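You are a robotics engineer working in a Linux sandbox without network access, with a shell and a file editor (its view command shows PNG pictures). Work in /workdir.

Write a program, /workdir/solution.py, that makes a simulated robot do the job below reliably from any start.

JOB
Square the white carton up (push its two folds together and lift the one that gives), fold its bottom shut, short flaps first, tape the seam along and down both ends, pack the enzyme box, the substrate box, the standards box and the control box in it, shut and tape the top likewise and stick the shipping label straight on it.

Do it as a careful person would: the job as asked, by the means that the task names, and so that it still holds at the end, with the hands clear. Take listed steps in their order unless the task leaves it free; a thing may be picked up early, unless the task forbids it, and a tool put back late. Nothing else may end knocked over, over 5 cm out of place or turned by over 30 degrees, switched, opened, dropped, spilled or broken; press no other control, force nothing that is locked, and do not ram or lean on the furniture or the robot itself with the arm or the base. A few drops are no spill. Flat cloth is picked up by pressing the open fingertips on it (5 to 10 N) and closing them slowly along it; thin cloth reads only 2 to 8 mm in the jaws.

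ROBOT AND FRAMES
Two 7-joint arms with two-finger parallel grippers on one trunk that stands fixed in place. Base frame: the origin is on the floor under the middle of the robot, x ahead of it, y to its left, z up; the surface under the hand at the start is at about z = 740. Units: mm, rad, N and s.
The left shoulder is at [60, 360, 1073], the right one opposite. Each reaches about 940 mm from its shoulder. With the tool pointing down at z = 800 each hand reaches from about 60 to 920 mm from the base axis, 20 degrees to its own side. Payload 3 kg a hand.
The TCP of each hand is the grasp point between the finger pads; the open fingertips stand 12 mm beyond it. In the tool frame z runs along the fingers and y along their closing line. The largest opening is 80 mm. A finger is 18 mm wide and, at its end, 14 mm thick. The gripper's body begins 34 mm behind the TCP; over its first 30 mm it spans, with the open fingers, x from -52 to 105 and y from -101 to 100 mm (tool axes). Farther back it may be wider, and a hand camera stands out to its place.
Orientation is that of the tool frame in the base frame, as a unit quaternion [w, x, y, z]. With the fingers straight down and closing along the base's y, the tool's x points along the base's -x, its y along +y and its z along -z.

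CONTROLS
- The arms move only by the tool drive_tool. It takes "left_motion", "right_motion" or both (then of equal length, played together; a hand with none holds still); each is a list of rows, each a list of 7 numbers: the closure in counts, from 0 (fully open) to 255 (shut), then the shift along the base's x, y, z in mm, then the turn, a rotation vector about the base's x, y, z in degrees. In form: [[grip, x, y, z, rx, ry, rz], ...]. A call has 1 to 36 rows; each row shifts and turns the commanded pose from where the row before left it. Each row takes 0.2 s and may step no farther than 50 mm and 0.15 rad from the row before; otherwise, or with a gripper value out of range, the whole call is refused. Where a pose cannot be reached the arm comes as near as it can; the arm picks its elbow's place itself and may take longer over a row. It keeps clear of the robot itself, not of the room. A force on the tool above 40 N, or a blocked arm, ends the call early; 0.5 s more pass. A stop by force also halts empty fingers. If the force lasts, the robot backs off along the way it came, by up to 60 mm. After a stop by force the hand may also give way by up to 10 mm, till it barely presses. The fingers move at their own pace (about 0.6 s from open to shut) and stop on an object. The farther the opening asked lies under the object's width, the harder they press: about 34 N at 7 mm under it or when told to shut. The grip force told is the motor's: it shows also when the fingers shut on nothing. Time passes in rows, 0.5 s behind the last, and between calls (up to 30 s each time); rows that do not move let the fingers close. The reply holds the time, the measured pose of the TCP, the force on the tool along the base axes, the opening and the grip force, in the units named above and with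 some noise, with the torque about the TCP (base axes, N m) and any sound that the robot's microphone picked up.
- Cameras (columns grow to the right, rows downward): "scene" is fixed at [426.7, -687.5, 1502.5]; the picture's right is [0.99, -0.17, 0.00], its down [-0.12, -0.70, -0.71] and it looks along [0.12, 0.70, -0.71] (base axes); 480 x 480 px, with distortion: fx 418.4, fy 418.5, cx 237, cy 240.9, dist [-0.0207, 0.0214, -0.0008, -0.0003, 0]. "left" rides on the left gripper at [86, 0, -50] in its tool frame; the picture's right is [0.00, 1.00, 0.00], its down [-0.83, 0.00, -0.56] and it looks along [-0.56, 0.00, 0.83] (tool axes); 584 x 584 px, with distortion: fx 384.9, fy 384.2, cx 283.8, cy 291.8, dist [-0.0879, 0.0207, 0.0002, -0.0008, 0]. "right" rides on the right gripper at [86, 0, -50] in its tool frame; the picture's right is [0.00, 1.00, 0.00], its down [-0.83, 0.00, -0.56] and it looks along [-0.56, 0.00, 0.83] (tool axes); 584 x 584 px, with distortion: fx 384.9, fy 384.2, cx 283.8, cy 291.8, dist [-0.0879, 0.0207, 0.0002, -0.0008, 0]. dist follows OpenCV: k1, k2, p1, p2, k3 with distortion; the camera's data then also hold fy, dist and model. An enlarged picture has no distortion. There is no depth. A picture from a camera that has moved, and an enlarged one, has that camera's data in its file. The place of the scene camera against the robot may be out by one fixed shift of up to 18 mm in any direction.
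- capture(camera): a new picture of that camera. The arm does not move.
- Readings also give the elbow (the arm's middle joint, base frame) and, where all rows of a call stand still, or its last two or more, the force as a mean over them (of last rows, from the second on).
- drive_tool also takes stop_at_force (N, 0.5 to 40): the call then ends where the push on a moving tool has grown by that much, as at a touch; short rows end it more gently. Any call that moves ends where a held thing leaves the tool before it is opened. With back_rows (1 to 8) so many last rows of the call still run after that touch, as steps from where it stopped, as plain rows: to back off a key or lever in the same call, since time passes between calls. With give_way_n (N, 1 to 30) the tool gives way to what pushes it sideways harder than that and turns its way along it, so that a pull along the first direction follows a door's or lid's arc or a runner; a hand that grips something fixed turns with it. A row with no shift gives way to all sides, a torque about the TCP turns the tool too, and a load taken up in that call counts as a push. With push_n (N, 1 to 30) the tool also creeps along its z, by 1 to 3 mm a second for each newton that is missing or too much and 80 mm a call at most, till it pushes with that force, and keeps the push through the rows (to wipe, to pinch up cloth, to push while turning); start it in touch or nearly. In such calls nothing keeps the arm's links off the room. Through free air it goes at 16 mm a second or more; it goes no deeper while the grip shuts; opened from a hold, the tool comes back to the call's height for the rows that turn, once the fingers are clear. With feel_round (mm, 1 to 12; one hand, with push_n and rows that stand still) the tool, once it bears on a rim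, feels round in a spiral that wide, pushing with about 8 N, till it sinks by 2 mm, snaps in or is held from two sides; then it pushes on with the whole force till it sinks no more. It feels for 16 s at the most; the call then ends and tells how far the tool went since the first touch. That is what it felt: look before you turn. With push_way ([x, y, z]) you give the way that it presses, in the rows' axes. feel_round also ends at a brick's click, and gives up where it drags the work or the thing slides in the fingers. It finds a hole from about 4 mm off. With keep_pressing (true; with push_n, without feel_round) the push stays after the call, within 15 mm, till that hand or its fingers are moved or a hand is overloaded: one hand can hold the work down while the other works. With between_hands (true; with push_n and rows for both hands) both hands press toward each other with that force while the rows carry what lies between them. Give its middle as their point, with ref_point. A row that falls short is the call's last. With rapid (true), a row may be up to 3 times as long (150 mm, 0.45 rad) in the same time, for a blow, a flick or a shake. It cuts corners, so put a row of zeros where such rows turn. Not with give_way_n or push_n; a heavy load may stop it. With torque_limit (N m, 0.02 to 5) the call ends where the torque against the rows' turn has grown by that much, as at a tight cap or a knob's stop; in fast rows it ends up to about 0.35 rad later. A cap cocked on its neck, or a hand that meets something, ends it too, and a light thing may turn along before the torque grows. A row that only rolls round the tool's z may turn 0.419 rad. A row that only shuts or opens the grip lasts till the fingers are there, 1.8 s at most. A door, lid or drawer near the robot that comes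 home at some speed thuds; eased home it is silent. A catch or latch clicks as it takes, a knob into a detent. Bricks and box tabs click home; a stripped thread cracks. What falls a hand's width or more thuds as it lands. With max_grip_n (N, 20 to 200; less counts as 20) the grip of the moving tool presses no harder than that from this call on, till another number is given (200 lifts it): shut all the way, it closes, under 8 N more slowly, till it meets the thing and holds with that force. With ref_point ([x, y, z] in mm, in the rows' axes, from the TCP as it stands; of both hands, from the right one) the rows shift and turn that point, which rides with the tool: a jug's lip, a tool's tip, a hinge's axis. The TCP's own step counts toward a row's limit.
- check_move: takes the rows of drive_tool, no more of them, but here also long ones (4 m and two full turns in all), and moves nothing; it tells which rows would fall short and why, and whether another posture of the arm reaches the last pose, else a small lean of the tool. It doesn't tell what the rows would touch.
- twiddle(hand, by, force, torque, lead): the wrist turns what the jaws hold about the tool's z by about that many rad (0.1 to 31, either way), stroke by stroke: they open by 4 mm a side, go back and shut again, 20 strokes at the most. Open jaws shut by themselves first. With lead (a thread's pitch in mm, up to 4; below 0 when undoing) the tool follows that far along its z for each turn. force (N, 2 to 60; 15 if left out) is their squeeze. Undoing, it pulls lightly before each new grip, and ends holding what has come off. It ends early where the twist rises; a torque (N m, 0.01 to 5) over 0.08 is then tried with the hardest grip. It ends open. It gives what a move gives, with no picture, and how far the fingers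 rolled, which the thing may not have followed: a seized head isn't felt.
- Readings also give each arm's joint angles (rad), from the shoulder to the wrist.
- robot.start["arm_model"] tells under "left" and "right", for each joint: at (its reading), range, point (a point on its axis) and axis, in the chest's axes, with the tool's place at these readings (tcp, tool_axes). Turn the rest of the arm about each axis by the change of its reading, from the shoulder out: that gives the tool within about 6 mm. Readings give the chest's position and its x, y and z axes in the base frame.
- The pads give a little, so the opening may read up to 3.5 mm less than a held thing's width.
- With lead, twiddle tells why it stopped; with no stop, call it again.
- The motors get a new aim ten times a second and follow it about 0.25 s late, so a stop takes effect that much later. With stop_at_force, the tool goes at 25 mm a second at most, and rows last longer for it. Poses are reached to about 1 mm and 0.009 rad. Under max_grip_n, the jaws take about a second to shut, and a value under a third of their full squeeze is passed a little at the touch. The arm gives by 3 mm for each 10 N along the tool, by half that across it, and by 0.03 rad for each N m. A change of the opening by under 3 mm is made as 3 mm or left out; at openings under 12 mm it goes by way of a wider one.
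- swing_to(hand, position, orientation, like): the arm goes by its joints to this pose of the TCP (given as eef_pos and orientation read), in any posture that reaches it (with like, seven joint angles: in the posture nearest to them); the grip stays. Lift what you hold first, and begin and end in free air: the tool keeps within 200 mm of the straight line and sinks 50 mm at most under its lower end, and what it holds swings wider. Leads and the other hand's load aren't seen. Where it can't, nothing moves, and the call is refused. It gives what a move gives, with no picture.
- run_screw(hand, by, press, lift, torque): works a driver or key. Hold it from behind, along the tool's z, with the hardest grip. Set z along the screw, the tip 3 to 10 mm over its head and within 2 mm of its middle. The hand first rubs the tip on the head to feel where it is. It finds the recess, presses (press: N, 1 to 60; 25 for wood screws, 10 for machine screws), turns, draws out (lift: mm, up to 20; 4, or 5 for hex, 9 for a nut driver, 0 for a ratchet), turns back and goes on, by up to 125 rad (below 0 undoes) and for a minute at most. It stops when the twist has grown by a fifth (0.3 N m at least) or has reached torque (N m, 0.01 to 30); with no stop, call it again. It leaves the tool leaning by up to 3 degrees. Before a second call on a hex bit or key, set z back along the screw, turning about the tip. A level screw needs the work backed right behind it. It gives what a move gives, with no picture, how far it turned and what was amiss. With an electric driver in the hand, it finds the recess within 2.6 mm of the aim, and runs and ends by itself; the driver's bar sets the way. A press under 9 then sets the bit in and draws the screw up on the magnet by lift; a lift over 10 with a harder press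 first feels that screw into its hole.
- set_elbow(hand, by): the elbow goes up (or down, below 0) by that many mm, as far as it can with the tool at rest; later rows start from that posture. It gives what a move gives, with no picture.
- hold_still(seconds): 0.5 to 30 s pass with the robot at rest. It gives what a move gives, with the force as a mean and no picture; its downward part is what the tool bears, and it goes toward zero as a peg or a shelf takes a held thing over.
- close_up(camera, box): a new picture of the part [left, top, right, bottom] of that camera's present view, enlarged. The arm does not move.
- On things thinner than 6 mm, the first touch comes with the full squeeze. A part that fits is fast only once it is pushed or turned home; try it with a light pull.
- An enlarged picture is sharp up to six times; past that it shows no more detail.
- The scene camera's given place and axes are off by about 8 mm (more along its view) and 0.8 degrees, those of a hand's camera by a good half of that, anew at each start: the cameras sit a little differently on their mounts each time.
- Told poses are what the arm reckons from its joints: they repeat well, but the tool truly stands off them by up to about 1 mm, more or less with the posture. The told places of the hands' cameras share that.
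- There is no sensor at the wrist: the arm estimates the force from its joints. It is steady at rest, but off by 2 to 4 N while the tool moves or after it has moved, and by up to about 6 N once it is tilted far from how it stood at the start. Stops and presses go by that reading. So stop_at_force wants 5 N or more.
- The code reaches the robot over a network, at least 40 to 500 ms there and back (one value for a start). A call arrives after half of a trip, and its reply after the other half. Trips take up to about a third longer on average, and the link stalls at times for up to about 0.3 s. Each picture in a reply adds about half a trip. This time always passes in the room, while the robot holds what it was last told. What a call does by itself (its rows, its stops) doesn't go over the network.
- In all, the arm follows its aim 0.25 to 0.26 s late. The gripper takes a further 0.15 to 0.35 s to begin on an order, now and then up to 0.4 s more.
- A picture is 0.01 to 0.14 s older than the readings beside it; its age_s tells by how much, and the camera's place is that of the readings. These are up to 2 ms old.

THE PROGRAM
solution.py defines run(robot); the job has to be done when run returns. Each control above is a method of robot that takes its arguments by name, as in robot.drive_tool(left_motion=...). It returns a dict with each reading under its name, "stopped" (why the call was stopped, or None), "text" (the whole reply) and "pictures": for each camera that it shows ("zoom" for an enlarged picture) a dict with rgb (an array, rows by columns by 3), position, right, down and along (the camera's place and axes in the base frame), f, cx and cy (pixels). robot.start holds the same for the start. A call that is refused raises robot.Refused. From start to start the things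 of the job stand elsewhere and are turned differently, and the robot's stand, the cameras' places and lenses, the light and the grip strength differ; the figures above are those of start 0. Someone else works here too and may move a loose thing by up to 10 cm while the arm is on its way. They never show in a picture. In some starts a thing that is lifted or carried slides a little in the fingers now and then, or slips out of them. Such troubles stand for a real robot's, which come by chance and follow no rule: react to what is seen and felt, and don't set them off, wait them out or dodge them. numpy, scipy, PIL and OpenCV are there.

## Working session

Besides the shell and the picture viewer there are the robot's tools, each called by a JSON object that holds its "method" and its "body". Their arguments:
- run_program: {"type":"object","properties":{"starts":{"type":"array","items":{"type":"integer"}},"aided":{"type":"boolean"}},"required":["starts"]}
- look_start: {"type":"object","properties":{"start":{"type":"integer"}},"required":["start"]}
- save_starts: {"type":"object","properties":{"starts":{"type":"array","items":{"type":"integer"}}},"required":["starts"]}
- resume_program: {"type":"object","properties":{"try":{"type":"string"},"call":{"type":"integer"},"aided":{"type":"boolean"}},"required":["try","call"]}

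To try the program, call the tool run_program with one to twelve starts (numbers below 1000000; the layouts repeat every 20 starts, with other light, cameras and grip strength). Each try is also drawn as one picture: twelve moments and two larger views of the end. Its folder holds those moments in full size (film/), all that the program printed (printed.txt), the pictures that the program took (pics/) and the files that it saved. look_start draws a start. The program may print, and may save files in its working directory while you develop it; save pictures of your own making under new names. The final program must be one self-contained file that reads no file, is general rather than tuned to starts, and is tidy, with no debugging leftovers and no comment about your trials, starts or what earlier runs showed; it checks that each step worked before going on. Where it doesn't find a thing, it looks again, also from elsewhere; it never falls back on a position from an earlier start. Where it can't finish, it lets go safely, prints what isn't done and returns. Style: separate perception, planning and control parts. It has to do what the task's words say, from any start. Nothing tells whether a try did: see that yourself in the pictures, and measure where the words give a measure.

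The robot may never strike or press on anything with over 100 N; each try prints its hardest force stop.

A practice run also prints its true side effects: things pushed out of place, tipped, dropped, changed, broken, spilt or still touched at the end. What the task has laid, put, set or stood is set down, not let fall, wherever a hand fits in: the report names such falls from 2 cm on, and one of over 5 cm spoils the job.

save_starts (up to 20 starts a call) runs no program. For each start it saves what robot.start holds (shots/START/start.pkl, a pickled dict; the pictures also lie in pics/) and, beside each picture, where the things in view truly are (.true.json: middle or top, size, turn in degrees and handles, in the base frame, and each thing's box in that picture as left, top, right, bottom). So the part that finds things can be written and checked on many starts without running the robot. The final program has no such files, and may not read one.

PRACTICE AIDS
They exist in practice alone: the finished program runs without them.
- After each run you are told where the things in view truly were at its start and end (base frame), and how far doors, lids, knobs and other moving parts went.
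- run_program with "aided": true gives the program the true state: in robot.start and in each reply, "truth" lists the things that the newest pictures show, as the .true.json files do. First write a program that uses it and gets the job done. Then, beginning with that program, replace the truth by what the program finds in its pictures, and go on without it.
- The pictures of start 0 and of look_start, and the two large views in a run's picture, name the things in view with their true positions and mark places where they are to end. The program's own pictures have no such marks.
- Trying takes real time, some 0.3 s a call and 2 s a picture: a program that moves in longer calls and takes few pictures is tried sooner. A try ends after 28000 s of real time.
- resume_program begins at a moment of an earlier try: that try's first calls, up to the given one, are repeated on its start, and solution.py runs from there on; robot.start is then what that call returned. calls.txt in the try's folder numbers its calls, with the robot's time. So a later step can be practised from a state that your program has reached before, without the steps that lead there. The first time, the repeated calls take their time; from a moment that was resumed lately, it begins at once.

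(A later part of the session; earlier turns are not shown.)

{"method": "run_program", "body": {"starts": [0,1,2,3,5,6,7,10,12,15,17,19], "aided": true}}

```text
start 0: the program ran to its end; ended at 2397 s after 1015 calls; force stops 0; side effects: carton leaflet on the floor; picture: runs/092_start0/film.png
truly, at the start (base frame, mm): white carton middle [517.0, 126.0, 742.0], turned -99.0 degrees; enzyme box middle [536.0, 389.0, 758.0], turned -134.0 degrees; white carton inside top [472.0, 133.0, 828.0], turned -99.0 degrees; substrate box middle [783.0, 308.0, 759.0], turned -80.0 degrees; standards box middle [631.0, 437.0, 757.0], turned -107.0 degrees; control box middle [706.0, 140.0, 756.0], turned -115.0 degrees; shipping label middle [565.0, -403.0, 815.0], turned -67.0 degrees; white carton back bottom flap middle [398.0, -28.0, 752.0], turned to 0.0 degrees (shut 90.0, open 0.0); white carton right bottom flap middle [397.0, -63.0, 745.0], turned to -0.0 degrees (shut 90.0, open 0.0); white carton back wall middle [491.0, -42.0, 752.0], turned to 178.0 degrees (shut 90.0, open 0.0); white carton right wall middle [486.0, -77.0, 745.0], turned to 2.0 degrees (shut 90.0, open 0.0); white carton back top flap middle [584.0, -56.0, 752.0], turned to 0.0 degrees (shut 90.0, open 0.0); white carton right top flap middle [575.0, -90.0, 745.0], turned to -0.0 degrees (shut 90.0, open 0.0); white carton front bottom flap middle [424.0, 140.0, 742.0], turned to 0.0 degrees (shut 90.0, open 0.0); white carton left bottom flap middle [433.0, 174.0, 749.0], turned to 0.0 degrees (shut 90.0, open 0.0); white carton left wall middle [522.0, 161.0, 749.0], turned to 2.0 degrees (shut 90.0, open 0.0)
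truly, at the end (base frame, mm): white carton inside top [522.0, 59.0, 921.0], turned -180.0 degrees; shipping label middle [566.0, -403.0, 815.0], turned -67.0 degrees; label feeder middle [589.0, -393.0, 777.0], turned -67.0 degrees; white carton front bottom flap middle [522.0, 111.0, 953.0], turned to 53.4 degrees (shut 90.0, open 0.0); white carton right bottom flap middle [440.0, 56.0, 923.0], turned to 90.0 degrees (shut 90.0, open 0.0); white carton left bottom flap middle [598.0, 60.0, 923.0], turned to 90.0 degrees (shut 90.0, open 0.0); white carton right wall middle [397.0, 58.0, 876.0], turned to 87.7 degrees (shut 90.0, open 0.0); white carton back bottom flap middle [516.0, 6.0, 953.0], turned to 53.4 degrees (shut 90.0, open 0.0)
truly, parts that move: white carton back bottom flap turns from 90 (shut) to 0 (open) degrees: 0 at the start, -86 to 90.3 on the way, 53.4 at the end; white carton right bottom flap turns from 90 (shut) to 0 (open) degrees: -0 at the start, -0 to 152 on the way, 90 at the end; white carton back wall turns from 90 (shut) to 0 (open) degrees: 178 at the start, 45 to 178 on the way, 92.3 at the end; white carton right wall turns from 90 (shut) to 0 (open) degrees: 2 at the start, 2 to 135 on the way, 87.7 at the end; white carton back top flap turns from 90 (shut) to 0 (open) degrees: 0 at the start, -1.3 to 3.5 on the way, 1.2 at the end; white carton right top flap turns from 90 (shut) to 0 (open) degrees: -0 at the start, -0 to 0.1 on the way, 0 at the end; white carton front bottom flap turns from 90 (shut) to 0 (open) degrees: 0 at the start, -86.1 to 90.3 on the way, 53.4 at the end; white carton left bottom flap turns from 90 (shut) to 0 (open) degrees: 0 at the start, 0 to 150.5 on the way, 90 at the end
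AGAIN tape1 186 drop 1.09 [ 711.   46. 1139.].
131 884,138,-159plat 576,-67,-158plat 680,-197,1plat
AGAIN tape1 346 row 31 (right hand): the held thing left the tool
  off 362 tape1 find_gun {'x': -5.9}
124 635,-187,-156roll 618,-132,-156roll 583,-130,7plat 680,-198,1plat
AGAIN tape1 502 drop 0.15 [ 620. -148.  965.].
122 518,-87,179tape 521,-137,5plat 682,-198,0plat
AGAIN tape1 657 drop 0.17 [ 611. -117.  966.].
103 593,-64,173roll 579,-128,8plat 681,-198,0plat
AGAIN tape1 795 drop 0.77 [ 700.   78. 1023.].
29 682,-199,1plat
AGAIN tape1 868 row 6 (right hand): the held thing left the tool
104 724,-149,154plat 563,-134,154plat 684,-200,2plat
  off 991 tape1 find_carton {'x': -3.6}
AGAIN tape1 1014 test over.
FAILED tape1

start 1: the program ran to its end; ended at 1508 s after 608 calls; force stops 0; side effects: tape gun is still touched; picture: runs/092_start1/film.png
truly, at the start (base frame, mm): white carton middle [468.0, 221.0, 742.0], turned -98.0 degrees; enzyme box middle [671.0, 436.0, 758.0], turned 124.0 degrees; white carton inside top [424.0, 227.0, 828.0], turned -98.0 degrees; substrate box middle [463.0, 581.0, 759.0], turned 0.0 degrees; standards box middle [654.0, 558.0, 757.0], turned 118.0 degrees; control box middle [480.0, 407.0, 756.0], turned 175.0 degrees; shipping label middle [565.0, -347.0, 815.0], turned -78.0 degrees; leaflet middle [820.0, 100.0, 873.0], turned -102.0 degrees; white carton back top flap middle [538.0, 39.0, 752.0], turned to 0.0 degrees (shut 90.0, open 0.0); white carton back wall middle [445.0, 52.0, 752.0], turned to 178.0 degrees (shut 90.0, open 0.0); blue tape gun middle [486.0, -157.0, 769.0], turned -5.0 degrees; white carton front top flap middle [561.0, 208.0, 742.0], turned to 0.0 degrees (shut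 90.0, open 0.0); white carton left top flap middle [562.0, 243.0, 749.0], turned to 0.0 degrees (shut 90.0, open 0.0); white carton left bottom flap middle [383.0, 268.0, 749.0], turned to 0.0 degrees (shut 90.0, open 0.0); white carton left wall middle [473.0, 255.0, 749.0], turned to 2.0 degrees (shut 90.0, open 0.0); white carton back bottom flap middle [352.0, 65.0, 752.0], turned to 0.0 degrees (shut 90.0, open 0.0)
truly, at the end (base frame, mm): white carton middle [466.0, 350.0, 876.0], turned 180.0 degrees; enzyme box middle [548.0, 648.0, 758.0], turned 100.0 degrees; white carton inside top [466.0, 263.0, 921.0], turned 180.0 degrees; substrate box middle [464.0, 648.0, 759.0], turned 100.0 degrees; standards box middle [632.0, 648.0, 757.0], turned 99.0 degrees; control box middle [380.0, 648.0, 756.0], turned -80.0 degrees; shipping label middle [565.0, -347.0, 815.0], turned -78.0 degrees; blue tape gun middle [469.0, -49.0, 767.0], turned 142.0 degrees; white carton front bottom flap middle [466.0, 315.0, 953.0], turned to 53.1 degrees (shut 90.0, open 0.0); white carton left bottom flap middle [541.0, 264.0, 922.0], turned to 91.0 degrees (shut 90.0, open 0.0); white carton right bottom flap middle [384.0, 262.0, 923.0], turned to 90.2 degrees (shut 90.0, open 0.0); white carton back bottom flap middle [459.0, 211.0, 953.0], turned to 53.4 degrees (shut 90.0, open 0.0); white carton back wall middle [458.0, 176.0, 876.0], turned to 92.3 degrees (shut 90.0, open 0.0); label feeder middle [590.0, -341.0, 777.0], turned -78.0 degrees; white carton left wall middle [584.0, 262.0, 876.0], turned to 87.7 degrees (shut 90.0, open 0.0); white carton right wall middle [340.0, 264.0, 876.0], turned to 87.7 degrees (shut 90.0, open 0.0)
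truly, parts that move: white carton back top flap turns from 90 (shut) to 0 (open) degrees: 0 at the start, -0.8 to 2.9 on the way, -0.4 at the end; white carton back wall turns from 90 (shut) to 0 (open) degrees: 178 at the start, 45 to 178 on the way, 92.3 at the end; white carton front top flap turns from 90 (shut) to 0 (open) degrees: 0 at the start, 0 to 2.4 on the way, 2.2 at the end; white carton left top flap turns from 90 (shut) to 0 (open) degrees: 0 at the start, 0 to 0.3 on the way, 0.3 at the end; white carton left bottom flap turns from 90 (shut) to 0 (open) degrees: 0 at the start, 0 to 152.4 on the way, 91 at the end; white carton left wall turns from 90 (shut) to 0 (open) degrees: 2 at the start, 2 to 135 on the way, 87.7 at the end; white carton back bottom flap turns from 90 (shut) to 0 (open) degrees: 0 at the start, -85.9 to 90.3 on the way, 53.4 at the end; white carton front bottom flap turns from 90 (shut) to 0 (open) degrees: 0 at the start, -85.8 to 90.3 on the way, 53.1 at the end
AGAIN tape1 173 drop 1.01 [ 647.   56. 1139.].
  off 207 tape1 find_gun {'x': 140.4, 'y': -78.1, 'yaw': -135.1}
  off 263 tape1 find_gun {'y': 3.7}
169 831,4,119tape 728,3,80hub 580,2,161hub 481,-37,160hub
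AGAIN tape1 354 row 9 (right hand): the force on the tool changed by as much as was asked
20 480,-38,160hub
AGAIN tape1 385 row 9 (right hand): the force on the tool changed by as much as was asked
20 478,-40,156hub
AGAIN tape1 417 row 9 (right hand): the force on the tool changed by as much as was asked
20 477,-41,154hub
AGAIN tape1 448 row 9 (right hand): the force on the tool changed by as much as was asked
20 475,-43,150hub
AGAIN tape1 479 row 9 (right hand): the force on the tool changed by as much as was asked
20 473,-44,148hub
AGAIN tape1 511 row 9 (right hand): the force on the tool changed by as much as was asked
22 471,-46,145hub
AGAIN tape1 544 row 9 (right hand): the force on the tool changed by as much as was asked
20 470,-46,143hub
AGAIN tape1 575 row 8 (right hand): the force on the tool changed by as much as was asked
20 469,-47,142hub
AGAIN tape1 607 row 9 (right hand): the force on the tool changed by as much as was asked
FAILED tape1

start 2: the program ran to its end; ended at 1138 s after 472 calls; force stops 0; side effects: none; picture: runs/092_start2/film.png
truly, at the start (base frame, mm): white carton middle [671.0, 225.0, 742.0], turned -87.0 degrees; enzyme box middle [654.0, 442.0, 758.0], turned 118.0 degrees; white carton inside top [626.0, 222.0, 828.0], turned -87.0 degrees; substrate box middle [657.0, 589.0, 759.0], turned 10.0 degrees; standards box middle [510.0, 508.0, 757.0], turned -178.0 degrees; control box middle [778.0, 455.0, 756.0], turned -38.0 degrees; shipping label middle [662.0, -315.0, 815.0], turned -112.0 degrees; white carton back wall middle [680.0, 55.0, 752.0], turned to 178.0 degrees (shut 90.0, open 0.0); white carton back bottom flap middle [587.0, 50.0, 752.0], turned to 0.0 degrees (shut 90.0, open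 0.0); white carton right bottom flap middle [592.0, 15.0, 745.0], turned to -0.0 degrees (shut 90.0, open 0.0); blue tape gun middle [643.0, -131.0, 769.0], turned -3.0 degrees; white carton left bottom flap middle [579.0, 255.0, 749.0], turned to 0.0 degrees (shut 90.0, open 0.0); white carton back top flap middle [774.0, 61.0, 752.0], turned to 0.0 degrees (shut 90.0, open 0.0); white carton right top flap middle [772.0, 25.0, 745.0], turned to -0.0 degrees (shut 90.0, open 0.0); white carton front bottom flap middle [577.0, 220.0, 742.0], turned to 0.0 degrees (shut 90.0, open 0.0); white carton left wall middle [669.0, 260.0, 749.0], turned to 2.0 degrees (shut 90.0, open 0.0)
truly, at the end (base frame, mm): white carton middle [586.0, 210.0, 876.0], turned -179.0 degrees; enzyme box middle [585.0, 648.0, 758.0], turned 99.0 degrees; white carton inside top [588.0, 123.0, 921.0], turned -179.0 degrees; substrate box middle [670.0, 647.0, 759.0], turned 100.0 degrees; standards box middle [502.0, 647.0, 757.0], turned -80.0 degrees; control box middle [753.0, 647.0, 756.0], turned 99.0 degrees; shipping label middle [662.0, -315.0, 815.0], turned -112.0 degrees; white carton front bottom flap middle [587.0, 175.0, 953.0], turned to 53.4 degrees (shut 90.0, open 0.0); white carton right bottom flap middle [507.0, 120.0, 923.0], turned to 89.7 degrees (shut 90.0, open 0.0); white carton right wall middle [463.0, 120.0, 876.0], turned to 87.7 degrees (shut 90.0, open 0.0); label feeder middle [686.0, -325.0, 777.0], turned -112.0 degrees; white carton left bottom flap middle [664.0, 127.0, 922.0], turned to 92.0 degrees (shut 90.0, open 0.0); white carton back bottom flap middle [583.0, 71.0, 953.0], turned to 53.4 degrees (shut 90.0, open 0.0); white carton right top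 flap middle [463.0, 120.0, 787.0], turned to 0.0 degrees (shut 90.0, open 0.0); white carton left wall middle [707.0, 126.0, 876.0], turned to 87.7 degrees (shut 90.0, open 0.0)
truly, parts that move: white carton back wall turns from 90 (shut) to 0 (open) degrees: 178 at the start, 45 to 178 on the way, 92.3 at the end; white carton back bottom flap turns from 90 (shut) to 0 (open) degrees: 0 at the start, -85.6 to 90.3 on the way, 53.4 at the end; white carton right bottom flap turns from 90 (shut) to 0 (open) degrees: -0 at the start, -0 to 149 on the way, 89.7 at the end; white carton left bottom flap turns from 90 (shut) to 0 (open) degrees: 0 at the start, 0 to 154.5 on the way, 92 at the end; white carton back top flap turns from 90 (shut) to 0 (open) degrees: 0 at the start, -1.2 to 2.8 on the way, 1.2 at the end; white carton right top flap turns from 90 (shut) to 0 (open) degrees: -0 at the start, -0 to -0 on the way, 0 at the end; white carton front bottom flap turns from 90 (shut) to 0 (open) degrees: 0 at the start, -86.2 to 90.3 on the way, 53.4 at the end; white carton left wall turns from 90 (shut) to 0 (open) degrees: 2 at the start, 2 to 135 on the way, 87.7 at the end
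AGAIN tape1 166 drop 0.54 [769.  14. 989.].
6 645,-133,-4plat
AGAIN tape1 212 drop 0.39 [769. -42. 978.].
119 681,8,-172roll 627,-60,3plat 643,-133,-3plat
AGAIN tape1 365 drop 0.68 [ 766.   97. 1000.].
6 645,-132,-3plat
AGAIN tape1 412 drop 0.77 [ 769.  116. 1023.].
6 645,-134,-3plat
AGAIN tape1 471 test over.
FAILED tape1

start 3: the program ran to its end; ended at 1824 s after 798 calls; force stops 0; side effects: none; picture: runs/092_start3/film.png
truly, at the start (base frame, mm): white carton middle [470.0, 62.0, 742.0], turned -87.0 degrees; enzyme box middle [389.0, 265.0, 758.0], turned 73.0 degrees; white carton inside top [426.0, 60.0, 828.0], turned -87.0 degrees; substrate box middle [482.0, 383.0, 759.0], turned -27.0 degrees; standards box middle [707.0, 86.0, 757.0], turned 11.0 degrees; control box middle [572.0, 250.0, 756.0], turned -13.0 degrees; shipping label middle [405.0, -495.0, 815.0], turned -89.0 degrees; white carton back top flap middle [572.0, -103.0, 752.0], turned to 0.0 degrees (shut 90.0, open 0.0); white carton back wall middle [478.0, -107.0, 752.0], turned to 178.0 degrees (shut 90.0, open 0.0); white carton right wall middle [480.0, -143.0, 745.0], turned to 2.0 degrees (shut 90.0, open 0.0); white carton front top flap middle [564.0, 67.0, 742.0], turned to 0.0 degrees (shut 90.0, open 0.0); white carton back bottom flap middle [385.0, -112.0, 752.0], turned to 0.0 degrees (shut 90.0, open 0.0); white carton right bottom flap middle [390.0, -147.0, 745.0], turned to -0.0 degrees (shut 90.0, open 0.0); blue tape gun middle [567.0, -292.0, 769.0], turned 1.0 degrees; white carton left top flap middle [559.0, 102.0, 749.0], turned to 0.0 degrees (shut 90.0, open 0.0); white carton left wall middle [469.0, 97.0, 749.0], turned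 to 2.0 degrees (shut 90.0, open 0.0)
truly, at the end (base frame, mm): enzyme box middle [380.0, 496.0, 758.0], turned 100.0 degrees; white carton inside top [522.0, 60.0, 921.0], turned -180.0 degrees; substrate box middle [466.0, 494.0, 759.0], turned 100.0 degrees; standards box middle [632.0, 495.0, 757.0], turned 100.0 degrees; control box middle [549.0, 494.0, 756.0], turned 100.0 degrees; shipping label middle [405.0, -495.0, 815.0], turned -89.0 degrees; label feeder middle [431.0, -495.0, 777.0], turned -89.0 degrees; white carton front bottom flap middle [522.0, 112.0, 953.0], turned to 53.5 degrees (shut 90.0, open 0.0); blue tape gun middle [567.0, -295.0, 769.0], turned 0.0 degrees; white carton right bottom flap middle [440.0, 58.0, 924.0], turned to 89.1 degrees (shut 90.0, open 0.0); white carton left bottom flap middle [598.0, 61.0, 921.0], turned to 92.6 degrees (shut 90.0, open 0.0); white carton right wall middle [397.0, 59.0, 876.0], turned to 87.7 degrees (shut 90.0, open 0.0); white carton back bottom flap middle [516.0, 8.0, 953.0], turned to 53.4 degrees (shut 90.0, open 0.0)
truly, parts that move: white carton back top flap turns from 90 (shut) to 0 (open) degrees: 0 at the start, -1 to 3.6 on the way, 1.3 at the end; white carton back wall turns from 90 (shut) to 0 (open) degrees: 178 at the start, 45 to 178 on the way, 92.3 at the end; white carton right wall turns from 90 (shut) to 0 (open) degrees: 2 at the start, 2 to 135 on the way, 87.7 at the end; white carton front top flap turns from 90 (shut) to 0 (open) degrees: 0 at the start, -0.6 to 2.8 on the way, -0.1 at the end; white carton back bottom flap turns from 90 (shut) to 0 (open) degrees: 0 at the start, -86.5 to 90.3 on the way, 53.4 at the end; white carton right bottom flap turns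 from 90 (shut) to 0 (open) degrees: -0 at the start, -0 to 147.4 on the way, 89.1 at the end; white carton left top flap turns from 90 (shut) to 0 (open) degrees: 0 at the start, 0 to 0 on the way, -0 at the end; white carton left wall turns from 90 (shut) to 0 (open) degrees: 2 at the start, 2 to 135 on the way, 87.7 at the end
AGAIN tape1 160 drop 0.23 [ 587. -173.  966.].
101 549,-111,178plat 549,-82,179roll 571,-230,11plat 566,-293,1plat
AGAIN tape1 288 row 8 (right hand): the held thing left the tool
6 550,-281,-9plat
AGAIN tape1 329 drop 0.27 [ 596. -154.  966.].
120 592,-99,169roll 575,-225,12plat 567,-294,1plat
AGAIN tape1 480 drop 0.46 [685. -92. 976.].
120 636,-29,-172roll 572,-226,8plat 567,-294,1plat
AGAIN tape1 632 drop 0.14 [ 562. -223.  965.].
120 573,-163,178roll 575,-227,8plat 567,-294,1plat
AGAIN tape1 797 test over.
FAILED tape1

start 5: the program ran to its end; ended at 2043 s after 798 calls; force stops 0; side effects: none; picture: runs/092_start5/film.png
truly, at the start (base frame, mm): white carton middle [469.0, 129.0, 742.0], turned -109.0 degrees; enzyme box middle [680.0, 248.0, 758.0], turned -166.0 degrees; white carton inside top [427.0, 143.0, 828.0], turned -109.0 degrees; substrate box middle [379.0, 399.0, 759.0], turned -33.0 degrees; standards box middle [643.0, -21.0, 757.0], turned 25.0 degrees; control box middle [550.0, 324.0, 756.0], turned 160.0 degrees; white carton back top flap middle [502.0, -62.0, 752.0], turned to 0.0 degrees (shut 90.0, open 0.0); white carton back wall middle [414.0, -32.0, 752.0], turned to 178.0 degrees (shut 90.0, open 0.0); blue tape gun middle [436.0, -294.0, 769.0], turned 8.0 degrees; white carton right bottom flap middle [317.0, -36.0, 745.0], turned to -0.0 degrees (shut 90.0, open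 0.0); white carton back bottom flap middle [325.0, -1.0, 752.0], turned to 0.0 degrees (shut 90.0, open 0.0); white carton front top flap middle [558.0, 98.0, 742.0], turned to 0.0 degrees (shut 90.0, open 0.0); white carton left top flap middle [565.0, 133.0, 749.0], turned to 0.0 degrees (shut 90.0, open 0.0); white carton left wall middle [480.0, 162.0, 749.0], turned to 2.0 degrees (shut 90.0, open 0.0); white carton left bottom flap middle [395.0, 191.0, 749.0], turned to 0.0 degrees (shut 90.0, open 0.0); leaflet middle [838.0, -44.0, 873.0], turned -88.0 degrees
truly, at the end (base frame, mm): white carton middle [491.0, 147.0, 876.0], turned 179.0 degrees; enzyme box middle [632.0, 498.0, 758.0], turned -80.0 degrees; white carton inside top [490.0, 60.0, 921.0], turned 179.0 degrees; substrate box middle [380.0, 497.0, 759.0], turned 100.0 degrees; standards box middle [464.0, 498.0, 757.0], turned 99.0 degrees; control box middle [547.0, 497.0, 756.0], turned -79.0 degrees; shipping label middle [451.0, -493.0, 815.0], turned -65.0 degrees; label feeder middle [475.0, -482.0, 777.0], turned -65.0 degrees; blue tape gun middle [437.0, -299.0, 769.0], turned 7.0 degrees; white carton front bottom flap middle [491.0, 112.0, 953.0], turned to 53.4 degrees (shut 90.0, open 0.0); white carton right bottom flap middle [409.0, 60.0, 923.0], turned to 90.2 degrees (shut 90.0, open 0.0); white carton front top flap middle [491.0, 147.0, 783.0], turned to 0.2 degrees (shut 90.0, open 0.0); white carton left bottom flap middle [566.0, 61.0, 922.0], turned to 91.1 degrees (shut 90.0, open 0.0); white carton right wall middle [365.0, 61.0, 876.0], turned to 87.7 degrees (shut 90.0, open 0.0); white carton back bottom flap middle [483.0, 8.0, 953.0], turned to 53.4 degrees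 (shut 90.0, open 0.0); white carton left wall middle [609.0, 59.0, 876.0], turned to 87.7 degrees (shut 90.0, open 0.0)
truly, parts that move: white carton back top flap turns from 90 (shut) to 0 (open) degrees: 0 at the start, -1.1 to 3.7 on the way, 1.3 at the end; white carton back wall turns from 90 (shut) to 0 (open) degrees: 178 at the start, 45 to 178 on the way, 92.2 at the end; white carton right bottom flap turns from 90 (shut) to 0 (open) degrees: -0 at the start, -0 to 151.4 on the way, 90.2 at the end; white carton back bottom flap turns from 90 (shut) to 0 (open) degrees: 0 at the start, -86.9 to 90.3 on the way, 53.4 at the end; white carton front top flap turns from 90 (shut) to 0 (open) degrees: 0 at the start, -0.5 to 3.5 on the way, 0.2 at the end; white carton left top flap turns from 90 (shut) to 0 (open) degrees: 0 at the start, 0 to 0 on the way, -0 at the end; white carton left wall turns from 90 (shut) to 0 (open) degrees: 2 at the start, 2 to 135 on the way, 87.7 at the end; white carton left bottom flap turns from 90 (shut) to 0 (open) degrees: 0 at the start, 0 to 153.6 on the way, 91.1 at the end
AGAIN park 24 row 2 (left hand): the force on the tool changed by as much as was asked
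AGAIN tape1 177 drop 0.02 [ 407. -303.  964.].
105 313,-228,172tape 363,-235,-6plat 437,-295,8plat
AGAIN tape1 313 drop 0.23 [ 500. -203.  965.].
102 522,-176,173roll 440,-220,13plat 434,-293,7plat
AGAIN tape1 449 drop 0.58 [668. -87. 978.].
120 587,-33,-176roll 440,-225,13plat 436,-294,7plat
AGAIN tape1 604 drop 0.57 [671. -86. 978.].
149 774,-104,164tape 522,-188,158roll 446,-223,14plat 435,-294,8plat
AGAIN tape1 797 test over.
FAILED tape1

start 6: the program ran to its end; ended at 1910 s after 809 calls; force stops 0; side effects: none; picture: runs/092_start6/film.png
truly, at the start (base frame, mm): white carton middle [500.0, 198.0, 742.0], turned -77.0 degrees; enzyme box middle [595.0, 534.0, 758.0], turned 47.0 degrees; white carton inside top [456.0, 188.0, 828.0], turned -77.0 degrees; substrate box middle [492.0, 524.0, 759.0], turned -122.0 degrees; standards box middle [395.0, 387.0, 757.0], turned 135.0 degrees; control box middle [741.0, 443.0, 756.0], turned -145.0 degrees; shipping label middle [635.0, -341.0, 815.0], turned -66.0 degrees; white carton back top flap middle [630.0, 54.0, 752.0], turned to 0.0 degrees (shut 90.0, open 0.0); white carton back wall middle [539.0, 33.0, 752.0], turned to 178.0 degrees (shut 90.0, open 0.0); blue tape gun middle [540.0, -142.0, 769.0], turned -6.0 degrees; white carton back bottom flap middle [448.0, 11.0, 752.0], turned to 0.0 degrees (shut 90.0, open 0.0); leaflet middle [863.0, 109.0, 873.0], turned -100.0 degrees; white carton front top flap middle [591.0, 220.0, 742.0], turned to 0.0 degrees (shut 90.0, open 0.0); white carton left bottom flap middle [404.0, 211.0, 749.0], turned to 0.0 degrees (shut 90.0, open 0.0); white carton left top flap middle [579.0, 253.0, 749.0], turned to 0.0 degrees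 (shut 90.0, open 0.0); white carton left wall middle [492.0, 232.0, 749.0], turned to 2.0 degrees (shut 90.0, open 0.0)
truly, at the end (base frame, mm): white carton middle [496.0, 175.0, 876.0], turned -180.0 degrees; enzyme box middle [632.0, 648.0, 758.0], turned 101.0 degrees; white carton inside top [496.0, 89.0, 921.0], turned -180.0 degrees; substrate box middle [464.0, 649.0, 759.0], turned -80.0 degrees; standards box middle [379.0, 648.0, 757.0], turned -80.0 degrees; control box middle [548.0, 649.0, 756.0], turned -80.0 degrees; shipping label middle [635.0, -341.0, 815.0], turned -66.0 degrees; white carton front bottom flap middle [496.0, 141.0, 953.0], turned to 53.4 degrees (shut 90.0, open 0.0); label feeder middle [659.0, -330.0, 777.0], turned -66.0 degrees; white carton right bottom flap middle [414.0, 87.0, 923.0], turned to 90.0 degrees (shut 90.0, open 0.0); white carton left bottom flap middle [572.0, 90.0, 923.0], turned to 90.0 degrees (shut 90.0, open 0.0); white carton front top flap middle [496.0, 175.0, 783.0], turned to 0.2 degrees (shut 90.0, open 0.0); white carton right wall middle [371.0, 88.0, 876.0], turned to 87.7 degrees (shut 90.0, open 0.0); white carton back bottom flap middle [490.0, 36.0, 953.0], turned to 53.4 degrees (shut 90.0, open 0.0); white carton left wall middle [615.0, 89.0, 876.0], turned to 87.7 degrees (shut 90.0, open 0.0); blue tape gun middle [540.0, -146.0, 769.0], turned -7.0 degrees
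truly, parts that move: white carton back top flap turns from 90 (shut) to 0 (open) degrees: 0 at the start, -1.2 to 3.1 on the way, 1.2 at the end; white carton back wall turns from 90 (shut) to 0 (open) degrees: 178 at the start, 45 to 178 on the way, 92.3 at the end; white carton back bottom flap turns from 90 (shut) to 0 (open) degrees: 0 at the start, -86.5 to 90.3 on the way, 53.4 at the end; white carton front top flap turns from 90 (shut) to 0 (open) degrees: 0 at the start, -0.8 to 3.5 on the way, 0.2 at the end; white carton left bottom flap turns from 90 (shut) to 0 (open) degrees: 0 at the start, 0 to 151.8 on the way, 90 at the end; white carton left top flap turns from 90 (shut) to 0 (open) degrees: 0 at the start, 0 to 2.3 on the way, 2.3 at the end; white carton left wall turns from 90 (shut) to 0 (open) degrees: 2 at the start, 2 to 135 on the way, 87.7 at the end; white carton front bottom flap turns from 90 (shut) to 0 (open) degrees: 0 at the start, -85.2 to 90.3 on the way, 53.4 at the end
AGAIN park 37 row 5 (left hand): the held thing left the tool
AGAIN tape1 189 drop 0.36 [657. -63. 976.].
121 569,-5,-173roll 541,-79,0plat 539,-144,-6plat
AGAIN tape1 343 drop 0.08 [ 537. -121.  965.].
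103 441,-41,178roll 551,-81,-3plat 538,-144,-6plat
AGAIN tape1 481 drop 0.45 [673. -58. 978.].
119 590,-5,-167roll 540,-77,5plat 539,-145,-7plat
AGAIN tape1 634 drop 0.96 [ 681.   75. 1120.].
  off 669 tape1 find_gun {'x': 71.5, 'y': 76.9, 'yaw': 133.0}
131 771,167,-131plat 546,19,-108plat 535,-145,-7plat
AGAIN tape1 808 test over.
FAILED tape1

start 7: the program ran to its end; ended at 1544 s after 552 calls; force stops 0; side effects: none; picture: runs/092_start7/film.png
truly, at the start (base frame, mm): white carton middle [389.0, 288.0, 742.0], turned -55.0 degrees; enzyme box middle [615.0, 343.0, 758.0], turned 159.0 degrees; white carton inside top [352.0, 263.0, 828.0], turned -55.0 degrees; substrate box middle [471.0, 537.0, 759.0], turned -115.0 degrees; standards box middle [368.0, 502.0, 757.0], turned -23.0 degrees; control box middle [667.0, 467.0, 756.0], turned -80.0 degrees; shipping label middle [435.0, -408.0, 815.0], turned -112.0 degrees; white carton back bottom flap middle [410.0, 95.0, 752.0], turned to 0.0 degrees (shut 90.0, open 0.0); white carton back wall middle [487.0, 150.0, 752.0], turned to 178.0 degrees (shut 90.0, open 0.0); blue tape gun middle [482.0, -205.0, 769.0], turned 6.0 degrees; white carton left top flap middle [442.0, 369.0, 749.0], turned to 0.0 degrees (shut 90.0, open 0.0); white carton back top flap middle [563.0, 204.0, 752.0], turned to 0.0 degrees (shut 90.0, open 0.0); white carton left wall middle [369.0, 317.0, 749.0], turned to 2.0 degrees (shut 90.0, open 0.0); white carton front top flap middle [465.0, 342.0, 742.0], turned to 0.0 degrees (shut 90.0, open 0.0); leaflet middle [809.0, 53.0, 873.0], turned -91.0 degrees; white carton front bottom flap middle [312.0, 234.0, 742.0], turned to 0.0 degrees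 (shut 90.0, open 0.0)
truly, at the end (base frame, mm): white carton middle [466.0, 534.0, 876.0], turned -179.0 degrees; enzyme box middle [549.0, 596.0, 758.0], turned -80.0 degrees; substrate box middle [465.0, 597.0, 759.0], turned -80.0 degrees; standards box middle [381.0, 596.0, 757.0], turned 100.0 degrees; control box middle [633.0, 595.0, 756.0], turned -79.0 degrees; shipping label middle [435.0, -408.0, 815.0], turned -112.0 degrees; leaflet middle [874.0, 55.0, 873.0], turned -97.0 degrees; blue tape gun middle [763.0, 146.0, 789.0], turned -100.0 degrees; label feeder middle [459.0, -418.0, 777.0], turned -112.0 degrees
truly, parts that move: white carton back bottom flap turns from 90 (shut) to 0 (open) degrees: 0 at the start, -86.4 to 90.3 on the way, 53.4 at the end; white carton back wall turns from 90 (shut) to 0 (open) degrees: 178 at the start, 45.2 to 178 on the way, 92.3 at the end; white carton left top flap turns from 90 (shut) to 0 (open) degrees: 0 at the start, 0 to 1.3 on the way, 1.2 at the end; white carton back top flap turns from 90 (shut) to 0 (open) degrees: 0 at the start, -1.1 to 2.8 on the way, -1 at the end; white carton left wall turns from 90 (shut) to 0 (open) degrees: 2 at the start, 2 to 134.8 on the way, 87.7 at the end; white carton front top flap turns from 90 (shut) to 0 (open) degrees: 0 at the start, 0 to 2 on the way, 2 at the end; white carton front bottom flap turns from 90 (shut) to 0 (open) degrees: 0 at the start, -86.6 to 90.3 on the way, 53.1 at the end; white carton right top flap turns from 90 (shut) to 0 (open) degrees: -0 at the start, -0 to -0 on the way, 0 at the end
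AGAIN park 66 the enzyme box isn't in the fingers.
AGAIN tape1 192 drop 0.77 [ 639.   57. 1023.].
6 483,-209,8plat
AGAIN tape1 238 drop 0.64 [636.  -2. 993.].
6 480,-205,5plat
  off 271 tape1 find_carton {'x': -3.7}
AGAIN tape1 284 drop 0.88 [ 638.   56. 1081.].
66 734,150,-99roll
AGAIN tape1 363 the left hand fell 12 mm short.
20 733,150,-99roll
AGAIN tape1 394 the left hand fell 11 mm short.
20 733,150,-99roll
AGAIN tape1 425 the left hand fell 11 mm short.
20 733,150,-99roll
AGAIN tape1 457 the left hand fell 11 mm short.
20 733,150,-99roll
AGAIN tape1 488 the left hand fell 11 mm short.
21 733,151,-99roll
AGAIN tape1 520 the left hand fell 11 mm short.
20 733,151,-99roll
AGAIN tape1 551 the left hand fell 11 mm short.
FAILED tape1

start 10: the program ran to its end; ended at 1804 s after 755 calls; force stops 0; side effects: tape gun is still touched; picture: runs/092_start10/film.png
truly, at the start (base frame, mm): enzyme box middle [416.0, 236.0, 758.0], turned -26.0 degrees; white carton inside top [561.0, 123.0, 828.0], turned -123.0 degrees; substrate box middle [618.0, 333.0, 759.0], turned 88.0 degrees; standards box middle [430.0, 455.0, 757.0], turned 113.0 degrees; control box middle [763.0, 227.0, 756.0], turned -139.0 degrees; shipping label middle [659.0, -445.0, 815.0], turned -92.0 degrees; white carton back top flap middle [583.0, -95.0, 752.0], turned to 0.0 degrees (shut 90.0, open 0.0); blue tape gun middle [606.0, -280.0, 769.0], turned -8.0 degrees; white carton back wall middle [505.0, -43.0, 752.0], turned to 178.0 degrees (shut 90.0, open 0.0); white carton left bottom flap middle [542.0, 178.0, 749.0], turned to 0.0 degrees (shut 90.0, open 0.0); white carton front bottom flap middle [520.0, 150.0, 742.0], turned to 0.0 degrees (shut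 90.0, open 0.0); white carton front top flap middle [677.0, 47.0, 742.0], turned to 0.0 degrees (shut 90.0, open 0.0); white carton left top flap middle [693.0, 79.0, 749.0], turned to 0.0 degrees (shut 90.0, open 0.0); white carton back bottom flap middle [427.0, 8.0, 752.0], turned to 0.0 degrees (shut 90.0, open 0.0); white carton left wall middle [618.0, 128.0, 749.0], turned to 2.0 degrees (shut 90.0, open 0.0); label feeder middle [685.0, -445.0, 777.0], turned -92.0 degrees
truly, at the end (base frame, mm): enzyme box middle [486.0, 547.0, 758.0], turned 100.0 degrees; shipping label middle [659.0, -445.0, 815.0], turned -92.0 degrees; blue tape gun middle [617.0, -177.0, 767.0], turned -142.0 degrees; white carton front bottom flap middle [522.0, 436.0, 953.0], turned to 53.1 degrees (shut 90.0, open 0.0); white carton back bottom flap middle [515.0, 331.0, 953.0], turned to 53.4 degrees (shut 90.0, open 0.0); white carton right bottom flap middle [440.0, 382.0, 923.0], turned to 90.1 degrees (shut 90.0, open 0.0); white carton left bottom flap middle [598.0, 385.0, 923.0], turned to 90.8 degrees (shut 90.0, open 0.0); white carton right wall middle [397.0, 384.0, 876.0], turned to 87.7 degrees (shut 90.0, open 0.0); white carton back wall middle [515.0, 297.0, 876.0], turned to 92.3 degrees (shut 90.0, open 0.0); label feeder middle [685.0, -445.0, 777.0], turned -92.0 degrees; white carton right top flap middle [397.0, 384.0, 787.0], turned to 0.0 degrees (shut 90.0, open 0.0); white carton back top flap middle [515.0, 296.0, 783.0], turned to -0.9 degrees (shut 90.0, open 0.0); leaflet middle [984.0, 22.0, 873.0], turned -90.0 degrees
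truly, parts that move: white carton back top flap turns from 90 (shut) to 0 (open) degrees: 0 at the start, -1 to 3 on the way, -0.9 at the end; white carton back wall turns from 90 (shut) to 0 (open) degrees: 178 at the start, 45 to 178 on the way, 92.3 at the end; white carton left bottom flap turns from 90 (shut) to 0 (open) degrees: 0 at the start, 0 to 153.2 on the way, 90.8 at the end; white carton front bottom flap turns from 90 (shut) to 0 (open) degrees: 0 at the start, -85.8 to 90.3 on the way, 53.1 at the end; white carton front top flap turns from 90 (shut) to 0 (open) degrees: 0 at the start, -0.6 to 3.1 on the way, 2.1 at the end; white carton left top flap turns from 90 (shut) to 0 (open) degrees: 0 at the start, -0.1 to 0 on the way, -0.1 at the end; white carton back bottom flap turns from 90 (shut) to 0 (open) degrees: 0 at the start, -86 to 90.3 on the way, 53.4 at the end; white carton left wall turns from 90 (shut) to 0 (open) degrees: 2 at the start, 2 to 135 on the way, 87.7 at the end
AGAIN park 27 the standards box isn't in the fingers.
AGAIN tape1 179 drop 0.08 [ 577. -235.  964.].
103 577,-185,173roll 578,-224,4plat 607,-281,-8plat
AGAIN tape1 314 drop 0.44 [680. -97. 976.].
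121 570,-32,-178roll 577,-214,-5plat 607,-283,-9plat
AGAIN tape1 469 drop 0.88 [ 706.   49. 1081.].
93 801,19,-87hub 615,-164,-124hub
AGAIN tape1 574 row 9 (right hand): the force on the tool changed by as much as was asked
20 616,-164,-126hub
AGAIN tape1 604 row 10 (right hand): the force on the tool changed by as much as was asked
20 616,-167,-129hub
AGAIN tape1 634 row 9 (right hand): the force on the tool changed by as much as was asked
20 616,-168,-129hub
AGAIN tape1 664 row 9 (right hand): the force on the tool changed by as much as was asked
20 618,-169,-132hub
AGAIN tape1 694 row 10 (right hand): the force on the tool changed by as much as was asked
20 618,-173,-136hub
AGAIN tape1 724 row 10 (right hand): the force on the tool changed by as much as was asked
20 618,-174,-138hub
AGAIN tape1 754 row 10 (right hand): the force on the tool changed by as much as was asked
FAILED tape1

start 12: the program ran to its end; ended at 1507 s after 621 calls; force stops 0; side effects: none; picture: runs/092_start12/film.png
truly, at the start (base frame, mm): white carton middle [581.0, 90.0, 742.0], turned -93.0 degrees; enzyme box middle [472.0, 345.0, 758.0], turned 0.0 degrees; white carton inside top [537.0, 92.0, 828.0], turned -93.0 degrees; substrate box middle [620.0, 319.0, 759.0], turned 176.0 degrees; standards box middle [734.0, 297.0, 757.0], turned 45.0 degrees; control box middle [542.0, 499.0, 756.0], turned -172.0 degrees; white carton back top flap middle [666.0, -85.0, 752.0], turned to 0.0 degrees (shut 90.0, open 0.0); white carton back wall middle [572.0, -80.0, 752.0], turned to 178.0 degrees (shut 90.0, open 0.0); leaflet middle [885.0, -17.0, 873.0], turned -89.0 degrees; blue tape gun middle [664.0, -334.0, 769.0], turned 0.0 degrees; white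 carton left bottom flap middle [494.0, 130.0, 749.0], turned to 0.0 degrees (shut 90.0, open 0.0); white carton left wall middle [583.0, 125.0, 749.0], turned to 2.0 degrees (shut 90.0, open 0.0); white carton back bottom flap middle [478.0, -75.0, 752.0], turned to 0.0 degrees (shut 90.0, open 0.0); white carton front bottom flap middle [488.0, 95.0, 742.0], turned to 0.0 degrees (shut 90.0, open 0.0); white carton front top flap middle [675.0, 85.0, 742.0], turned to 0.0 degrees (shut 90.0, open 0.0); white carton left top flap middle [673.0, 120.0, 749.0], turned to 0.0 degrees (shut 90.0, open 0.0)
truly, at the end (base frame, mm): white carton middle [539.0, 144.0, 876.0], turned -180.0 degrees; enzyme box middle [450.0, 498.0, 758.0], turned 100.0 degrees; white carton inside top [539.0, 57.0, 921.0], turned -180.0 degrees; substrate box middle [619.0, 498.0, 759.0], turned -80.0 degrees; standards box middle [702.0, 498.0, 757.0], turned 100.0 degrees; control box middle [535.0, 497.0, 756.0], turned -80.0 degrees; shipping label middle [581.0, -517.0, 815.0], turned -72.0 degrees; label feeder middle [606.0, -508.0, 777.0], turned -72.0 degrees; white carton front bottom flap middle [539.0, 109.0, 953.0], turned to 53.4 degrees (shut 90.0, open 0.0); blue tape gun middle [665.0, -336.0, 769.0], turned -1.0 degrees; white carton right bottom flap middle [458.0, 55.0, 923.0], turned to 90.2 degrees (shut 90.0, open 0.0); white carton front top flap middle [539.0, 144.0, 783.0], turned to 0.1 degrees (shut 90.0, open 0.0); white carton left bottom flap middle [615.0, 59.0, 923.0], turned to 90.1 degrees (shut 90.0, open 0.0); white carton right wall middle [414.0, 57.0, 876.0], turned to 87.7 degrees (shut 90.0, open 0.0); white carton back bottom flap middle [533.0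, 5.0, 953.0], turned to 53.4 degrees (shut 90.0, open 0.0)
truly, parts that move: white carton back top flap turns from 90 (shut) to 0 (open) degrees: 0 at the start, -0.9 to 3.2 on the way, 1.5 at the end; white carton back wall turns from 90 (shut) to 0 (open) degrees: 178 at the start, 45 to 178 on the way, 92.3 at the end; white carton left bottom flap turns from 90 (shut) to 0 (open) degrees: 0 at the start, 0 to 151.8 on the way, 90.1 at the end; white carton left wall turns from 90 (shut) to 0 (open) degrees: 2 at the start, 2 to 135 on the way, 87.7 at the end; white carton back bottom flap turns from 90 (shut) to 0 (open) degrees: 0 at the start, -85.7 to 90.3 on the way, 53.4 at the end; white carton front bottom flap turns from 90 (shut) to 0 (open) degrees: 0 at the start, -86.1 to 90.3 on the way, 53.4 at the end; white carton front top flap turns from 90 (shut) to 0 (open) degrees: 0 at the start, -0.7 to 3.2 on the way, 0.1 at the end; white carton left top flap turns from 90 (shut) to 0 (open) degrees: 0 at the start, 0 to 0.9 on the way, 0.8 at the end
AGAIN tape1 162 drop 0.61 [719. -40. 985.].
6 666,-336,-1plat
AGAIN tape1 207 drop 0.58 [715. -60. 982.].
6 666,-334,-1plat
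AGAIN tape1 253 drop 0.86 [ 720.   57. 1062.].
73 844,105,-164roll
AGAIN tape1 339 swing_to was refused: it found no way there
82 625,-195,-164roll 579,-272,11plat 665,-337,-1plat
AGAIN tape1 455 drop 0.52 [716. -90. 978.].
121 633,-42,-180roll 579,-270,3plat 664,-336,-0plat
AGAIN tape1 619 test over.
FAILED tape1

start 15: the program ran to its end; ended at 1306 s after 530 calls; force stops 0; side effects: none; picture: runs/092_start15/film.png
truly, at the start (base frame, mm): white carton middle [500.0, 70.0, 742.0], turned -90.0 degrees; enzyme box middle [364.0, 362.0, 758.0], turned -82.0 degrees; white carton inside top [455.0, 70.0, 828.0], turned -90.0 degrees; substrate box middle [729.0, 388.0, 759.0], turned -176.0 degrees; standards box middle [570.0, 240.0, 757.0], turned -164.0 degrees; control box middle [688.0, 179.0, 756.0], turned 36.0 degrees; shipping label middle [525.0, -470.0, 815.0], turned -90.0 degrees; white carton back bottom flap middle [406.0, -100.0, 752.0], turned to 0.0 degrees (shut 90.0, open 0.0); white carton right bottom flap middle [410.0, -135.0, 745.0], turned to -0.0 degrees (shut 90.0, open 0.0); white carton back wall middle [500.0, -100.0, 752.0], turned to 178.0 degrees (shut 90.0, open 0.0); white carton right wall middle [500.0, -135.0, 745.0], turned to 2.0 degrees (shut 90.0, open 0.0); white carton left wall middle [500.0, 105.0, 749.0], turned to 2.0 degrees (shut 90.0, open 0.0); white carton left top flap middle [590.0, 105.0, 749.0], turned to 0.0 degrees (shut 90.0, open 0.0); white carton front bottom flap middle [406.0, 70.0, 742.0], turned to 0.0 degrees (shut 90.0, open 0.0); white carton left bottom flap middle [410.0, 105.0, 749.0], turned to 0.0 degrees (shut 90.0, open 0.0); white carton back top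 flap middle [594.0, -100.0, 752.0], turned to 0.0 degrees (shut 90.0, open 0.0)
truly, at the end (base frame, mm): white carton inside top [524.0, 59.0, 921.0], turned -180.0 degrees; shipping label middle [525.0, -470.0, 815.0], turned -90.0 degrees; label feeder middle [551.0, -470.0, 777.0], turned -90.0 degrees; blue tape gun middle [509.0, -316.0, 769.0], turned -1.0 degrees; white carton front bottom flap middle [524.0, 111.0, 953.0], turned to 53.4 degrees (shut 90.0, open 0.0); white carton right bottom flap middle [442.0, 57.0, 923.0], turned to 90.1 degrees (shut 90.0, open 0.0); white carton left bottom flap middle [600.0, 61.0, 923.0], turned to 90.4 degrees (shut 90.0, open 0.0); white carton right wall middle [399.0, 58.0, 876.0], turned to 87.7 degrees (shut 90.0, open 0.0); white carton back bottom flap middle [518.0, 7.0, 953.0], turned to 53.4 degrees (shut 90.0, open 0.0)
truly, parts that move: white carton back bottom flap turns from 90 (shut) to 0 (open) degrees: 0 at the start, -85.8 to 90.3 on the way, 53.4 at the end; white carton right bottom flap turns from 90 (shut) to 0 (open) degrees: -0 at the start, -0 to 151.7 on the way, 90.1 at the end; white carton back wall turns from 90 (shut) to 0 (open) degrees: 178 at the start, 45 to 178 on the way, 92.3 at the end; white carton right wall turns from 90 (shut) to 0 (open) degrees: 2 at the start, 2 to 135 on the way, 87.7 at the end; white carton left wall turns from 90 (shut) to 0 (open) degrees: 2 at the start, 2 to 135 on the way, 87.7 at the end; white carton left top flap turns from 90 (shut) to 0 (open) degrees: 0 at the start, 0 to 1.4 on the way, 1.1 at the end; white carton front bottom flap turns from 90 (shut) to 0 (open) degrees: 0 at the start, -85.9 to 90.3 on the way, 53.4 at the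 end; white carton left bottom flap turns from 90 (shut) to 0 (open) degrees: 0 at the start, 0 to 152.2 on the way, 90.4 at the end
AGAIN tape1 160 drop 0.7 [702. -10. 993.].
6 509,-315,-1plat
AGAIN tape1 205 drop 0.73 [702.   9. 996.].
6 510,-315,-1plat
AGAIN tape1 252 drop 0.12 [ 507. -271.  964.].
101 507,-231,167roll 514,-244,9plat 508,-316,-0plat
AGAIN tape1 385 drop 0.15 [ 526. -240.  965.].
102 520,-187,173roll 516,-251,8plat 507,-317,-0plat
AGAIN tape1 529 test over.
FAILED tape1

start 17: the program ran to its end; ended at 1947 s after 724 calls; force stops 0; side effects: none; picture: runs/092_start17/film.png
truly, at the start (base frame, mm): white carton middle [576.0, 72.0, 742.0], turned -106.0 degrees; enzyme box middle [745.0, 268.0, 758.0], turned 99.0 degrees; white carton inside top [534.0, 85.0, 828.0], turned -106.0 degrees; substrate box middle [609.0, 460.0, 759.0], turned 34.0 degrees; standards box middle [744.0, 433.0, 757.0], turned -77.0 degrees; control box middle [664.0, 315.0, 756.0], turned 9.0 degrees; shipping label middle [527.0, -496.0, 815.0], turned -91.0 degrees; white carton back wall middle [528.0, -91.0, 752.0], turned to 178.0 degrees (shut 90.0, open 0.0); white carton right wall middle [518.0, -124.0, 745.0], turned to 2.0 degrees (shut 90.0, open 0.0); white carton back top flap middle [618.0, -117.0, 752.0], turned to 0.0 degrees (shut 90.0, open 0.0); white carton right top flap middle [605.0, -150.0, 745.0], turned to -0.0 degrees (shut 90.0, open 0.0); white carton back bottom flap middle [438.0, -64.0, 752.0], turned to 0.0 degrees (shut 90.0, open 0.0); white carton right bottom flap middle [432.0, -99.0, 745.0], turned to -0.0 degrees (shut 90.0, open 0.0); white carton left bottom flap middle [500.0, 131.0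, 749.0], turned to 0.0 degrees (shut 90.0, open 0.0); white carton front top flap middle [666.0, 46.0, 742.0], turned to 0.0 degrees (shut 90.0, open 0.0); white carton left wall middle [586.0, 106.0, 749.0], turned to 2.0 degrees (shut 90.0, open 0.0)
truly, at the end (base frame, mm): white carton middle [540.0, 147.0, 876.0], turned -179.0 degrees; enzyme box middle [450.0, 496.0, 758.0], turned 100.0 degrees; white carton inside top [541.0, 60.0, 921.0], turned -179.0 degrees; substrate box middle [618.0, 496.0, 759.0], turned 100.0 degrees; standards box middle [701.0, 497.0, 757.0], turned -81.0 degrees; control box middle [533.0, 496.0, 756.0], turned 100.0 degrees; shipping label middle [527.0, -496.0, 815.0], turned -91.0 degrees; label feeder middle [553.0, -496.0, 777.0], turned -91.0 degrees; white carton front bottom flap middle [540.0, 112.0, 953.0], turned to 53.4 degrees (shut 90.0, open 0.0); blue tape gun middle [622.0, -320.0, 769.0], turned -4.0 degrees; white carton right bottom flap middle [459.0, 58.0, 923.0], turned to 90.0 degrees (shut 90.0, open 0.0); white carton left bottom flap middle [616.0, 62.0, 923.0], turned to 90.0 degrees (shut 90.0, open 0.0); white carton right wall middle [416.0, 59.0, 876.0], turned to 87.7 degrees (shut 90.0, open 0.0); white carton back bottom flap middle [535.0, 8.0, 953.0], turned to 53.4 degrees (shut 90.0, open 0.0)
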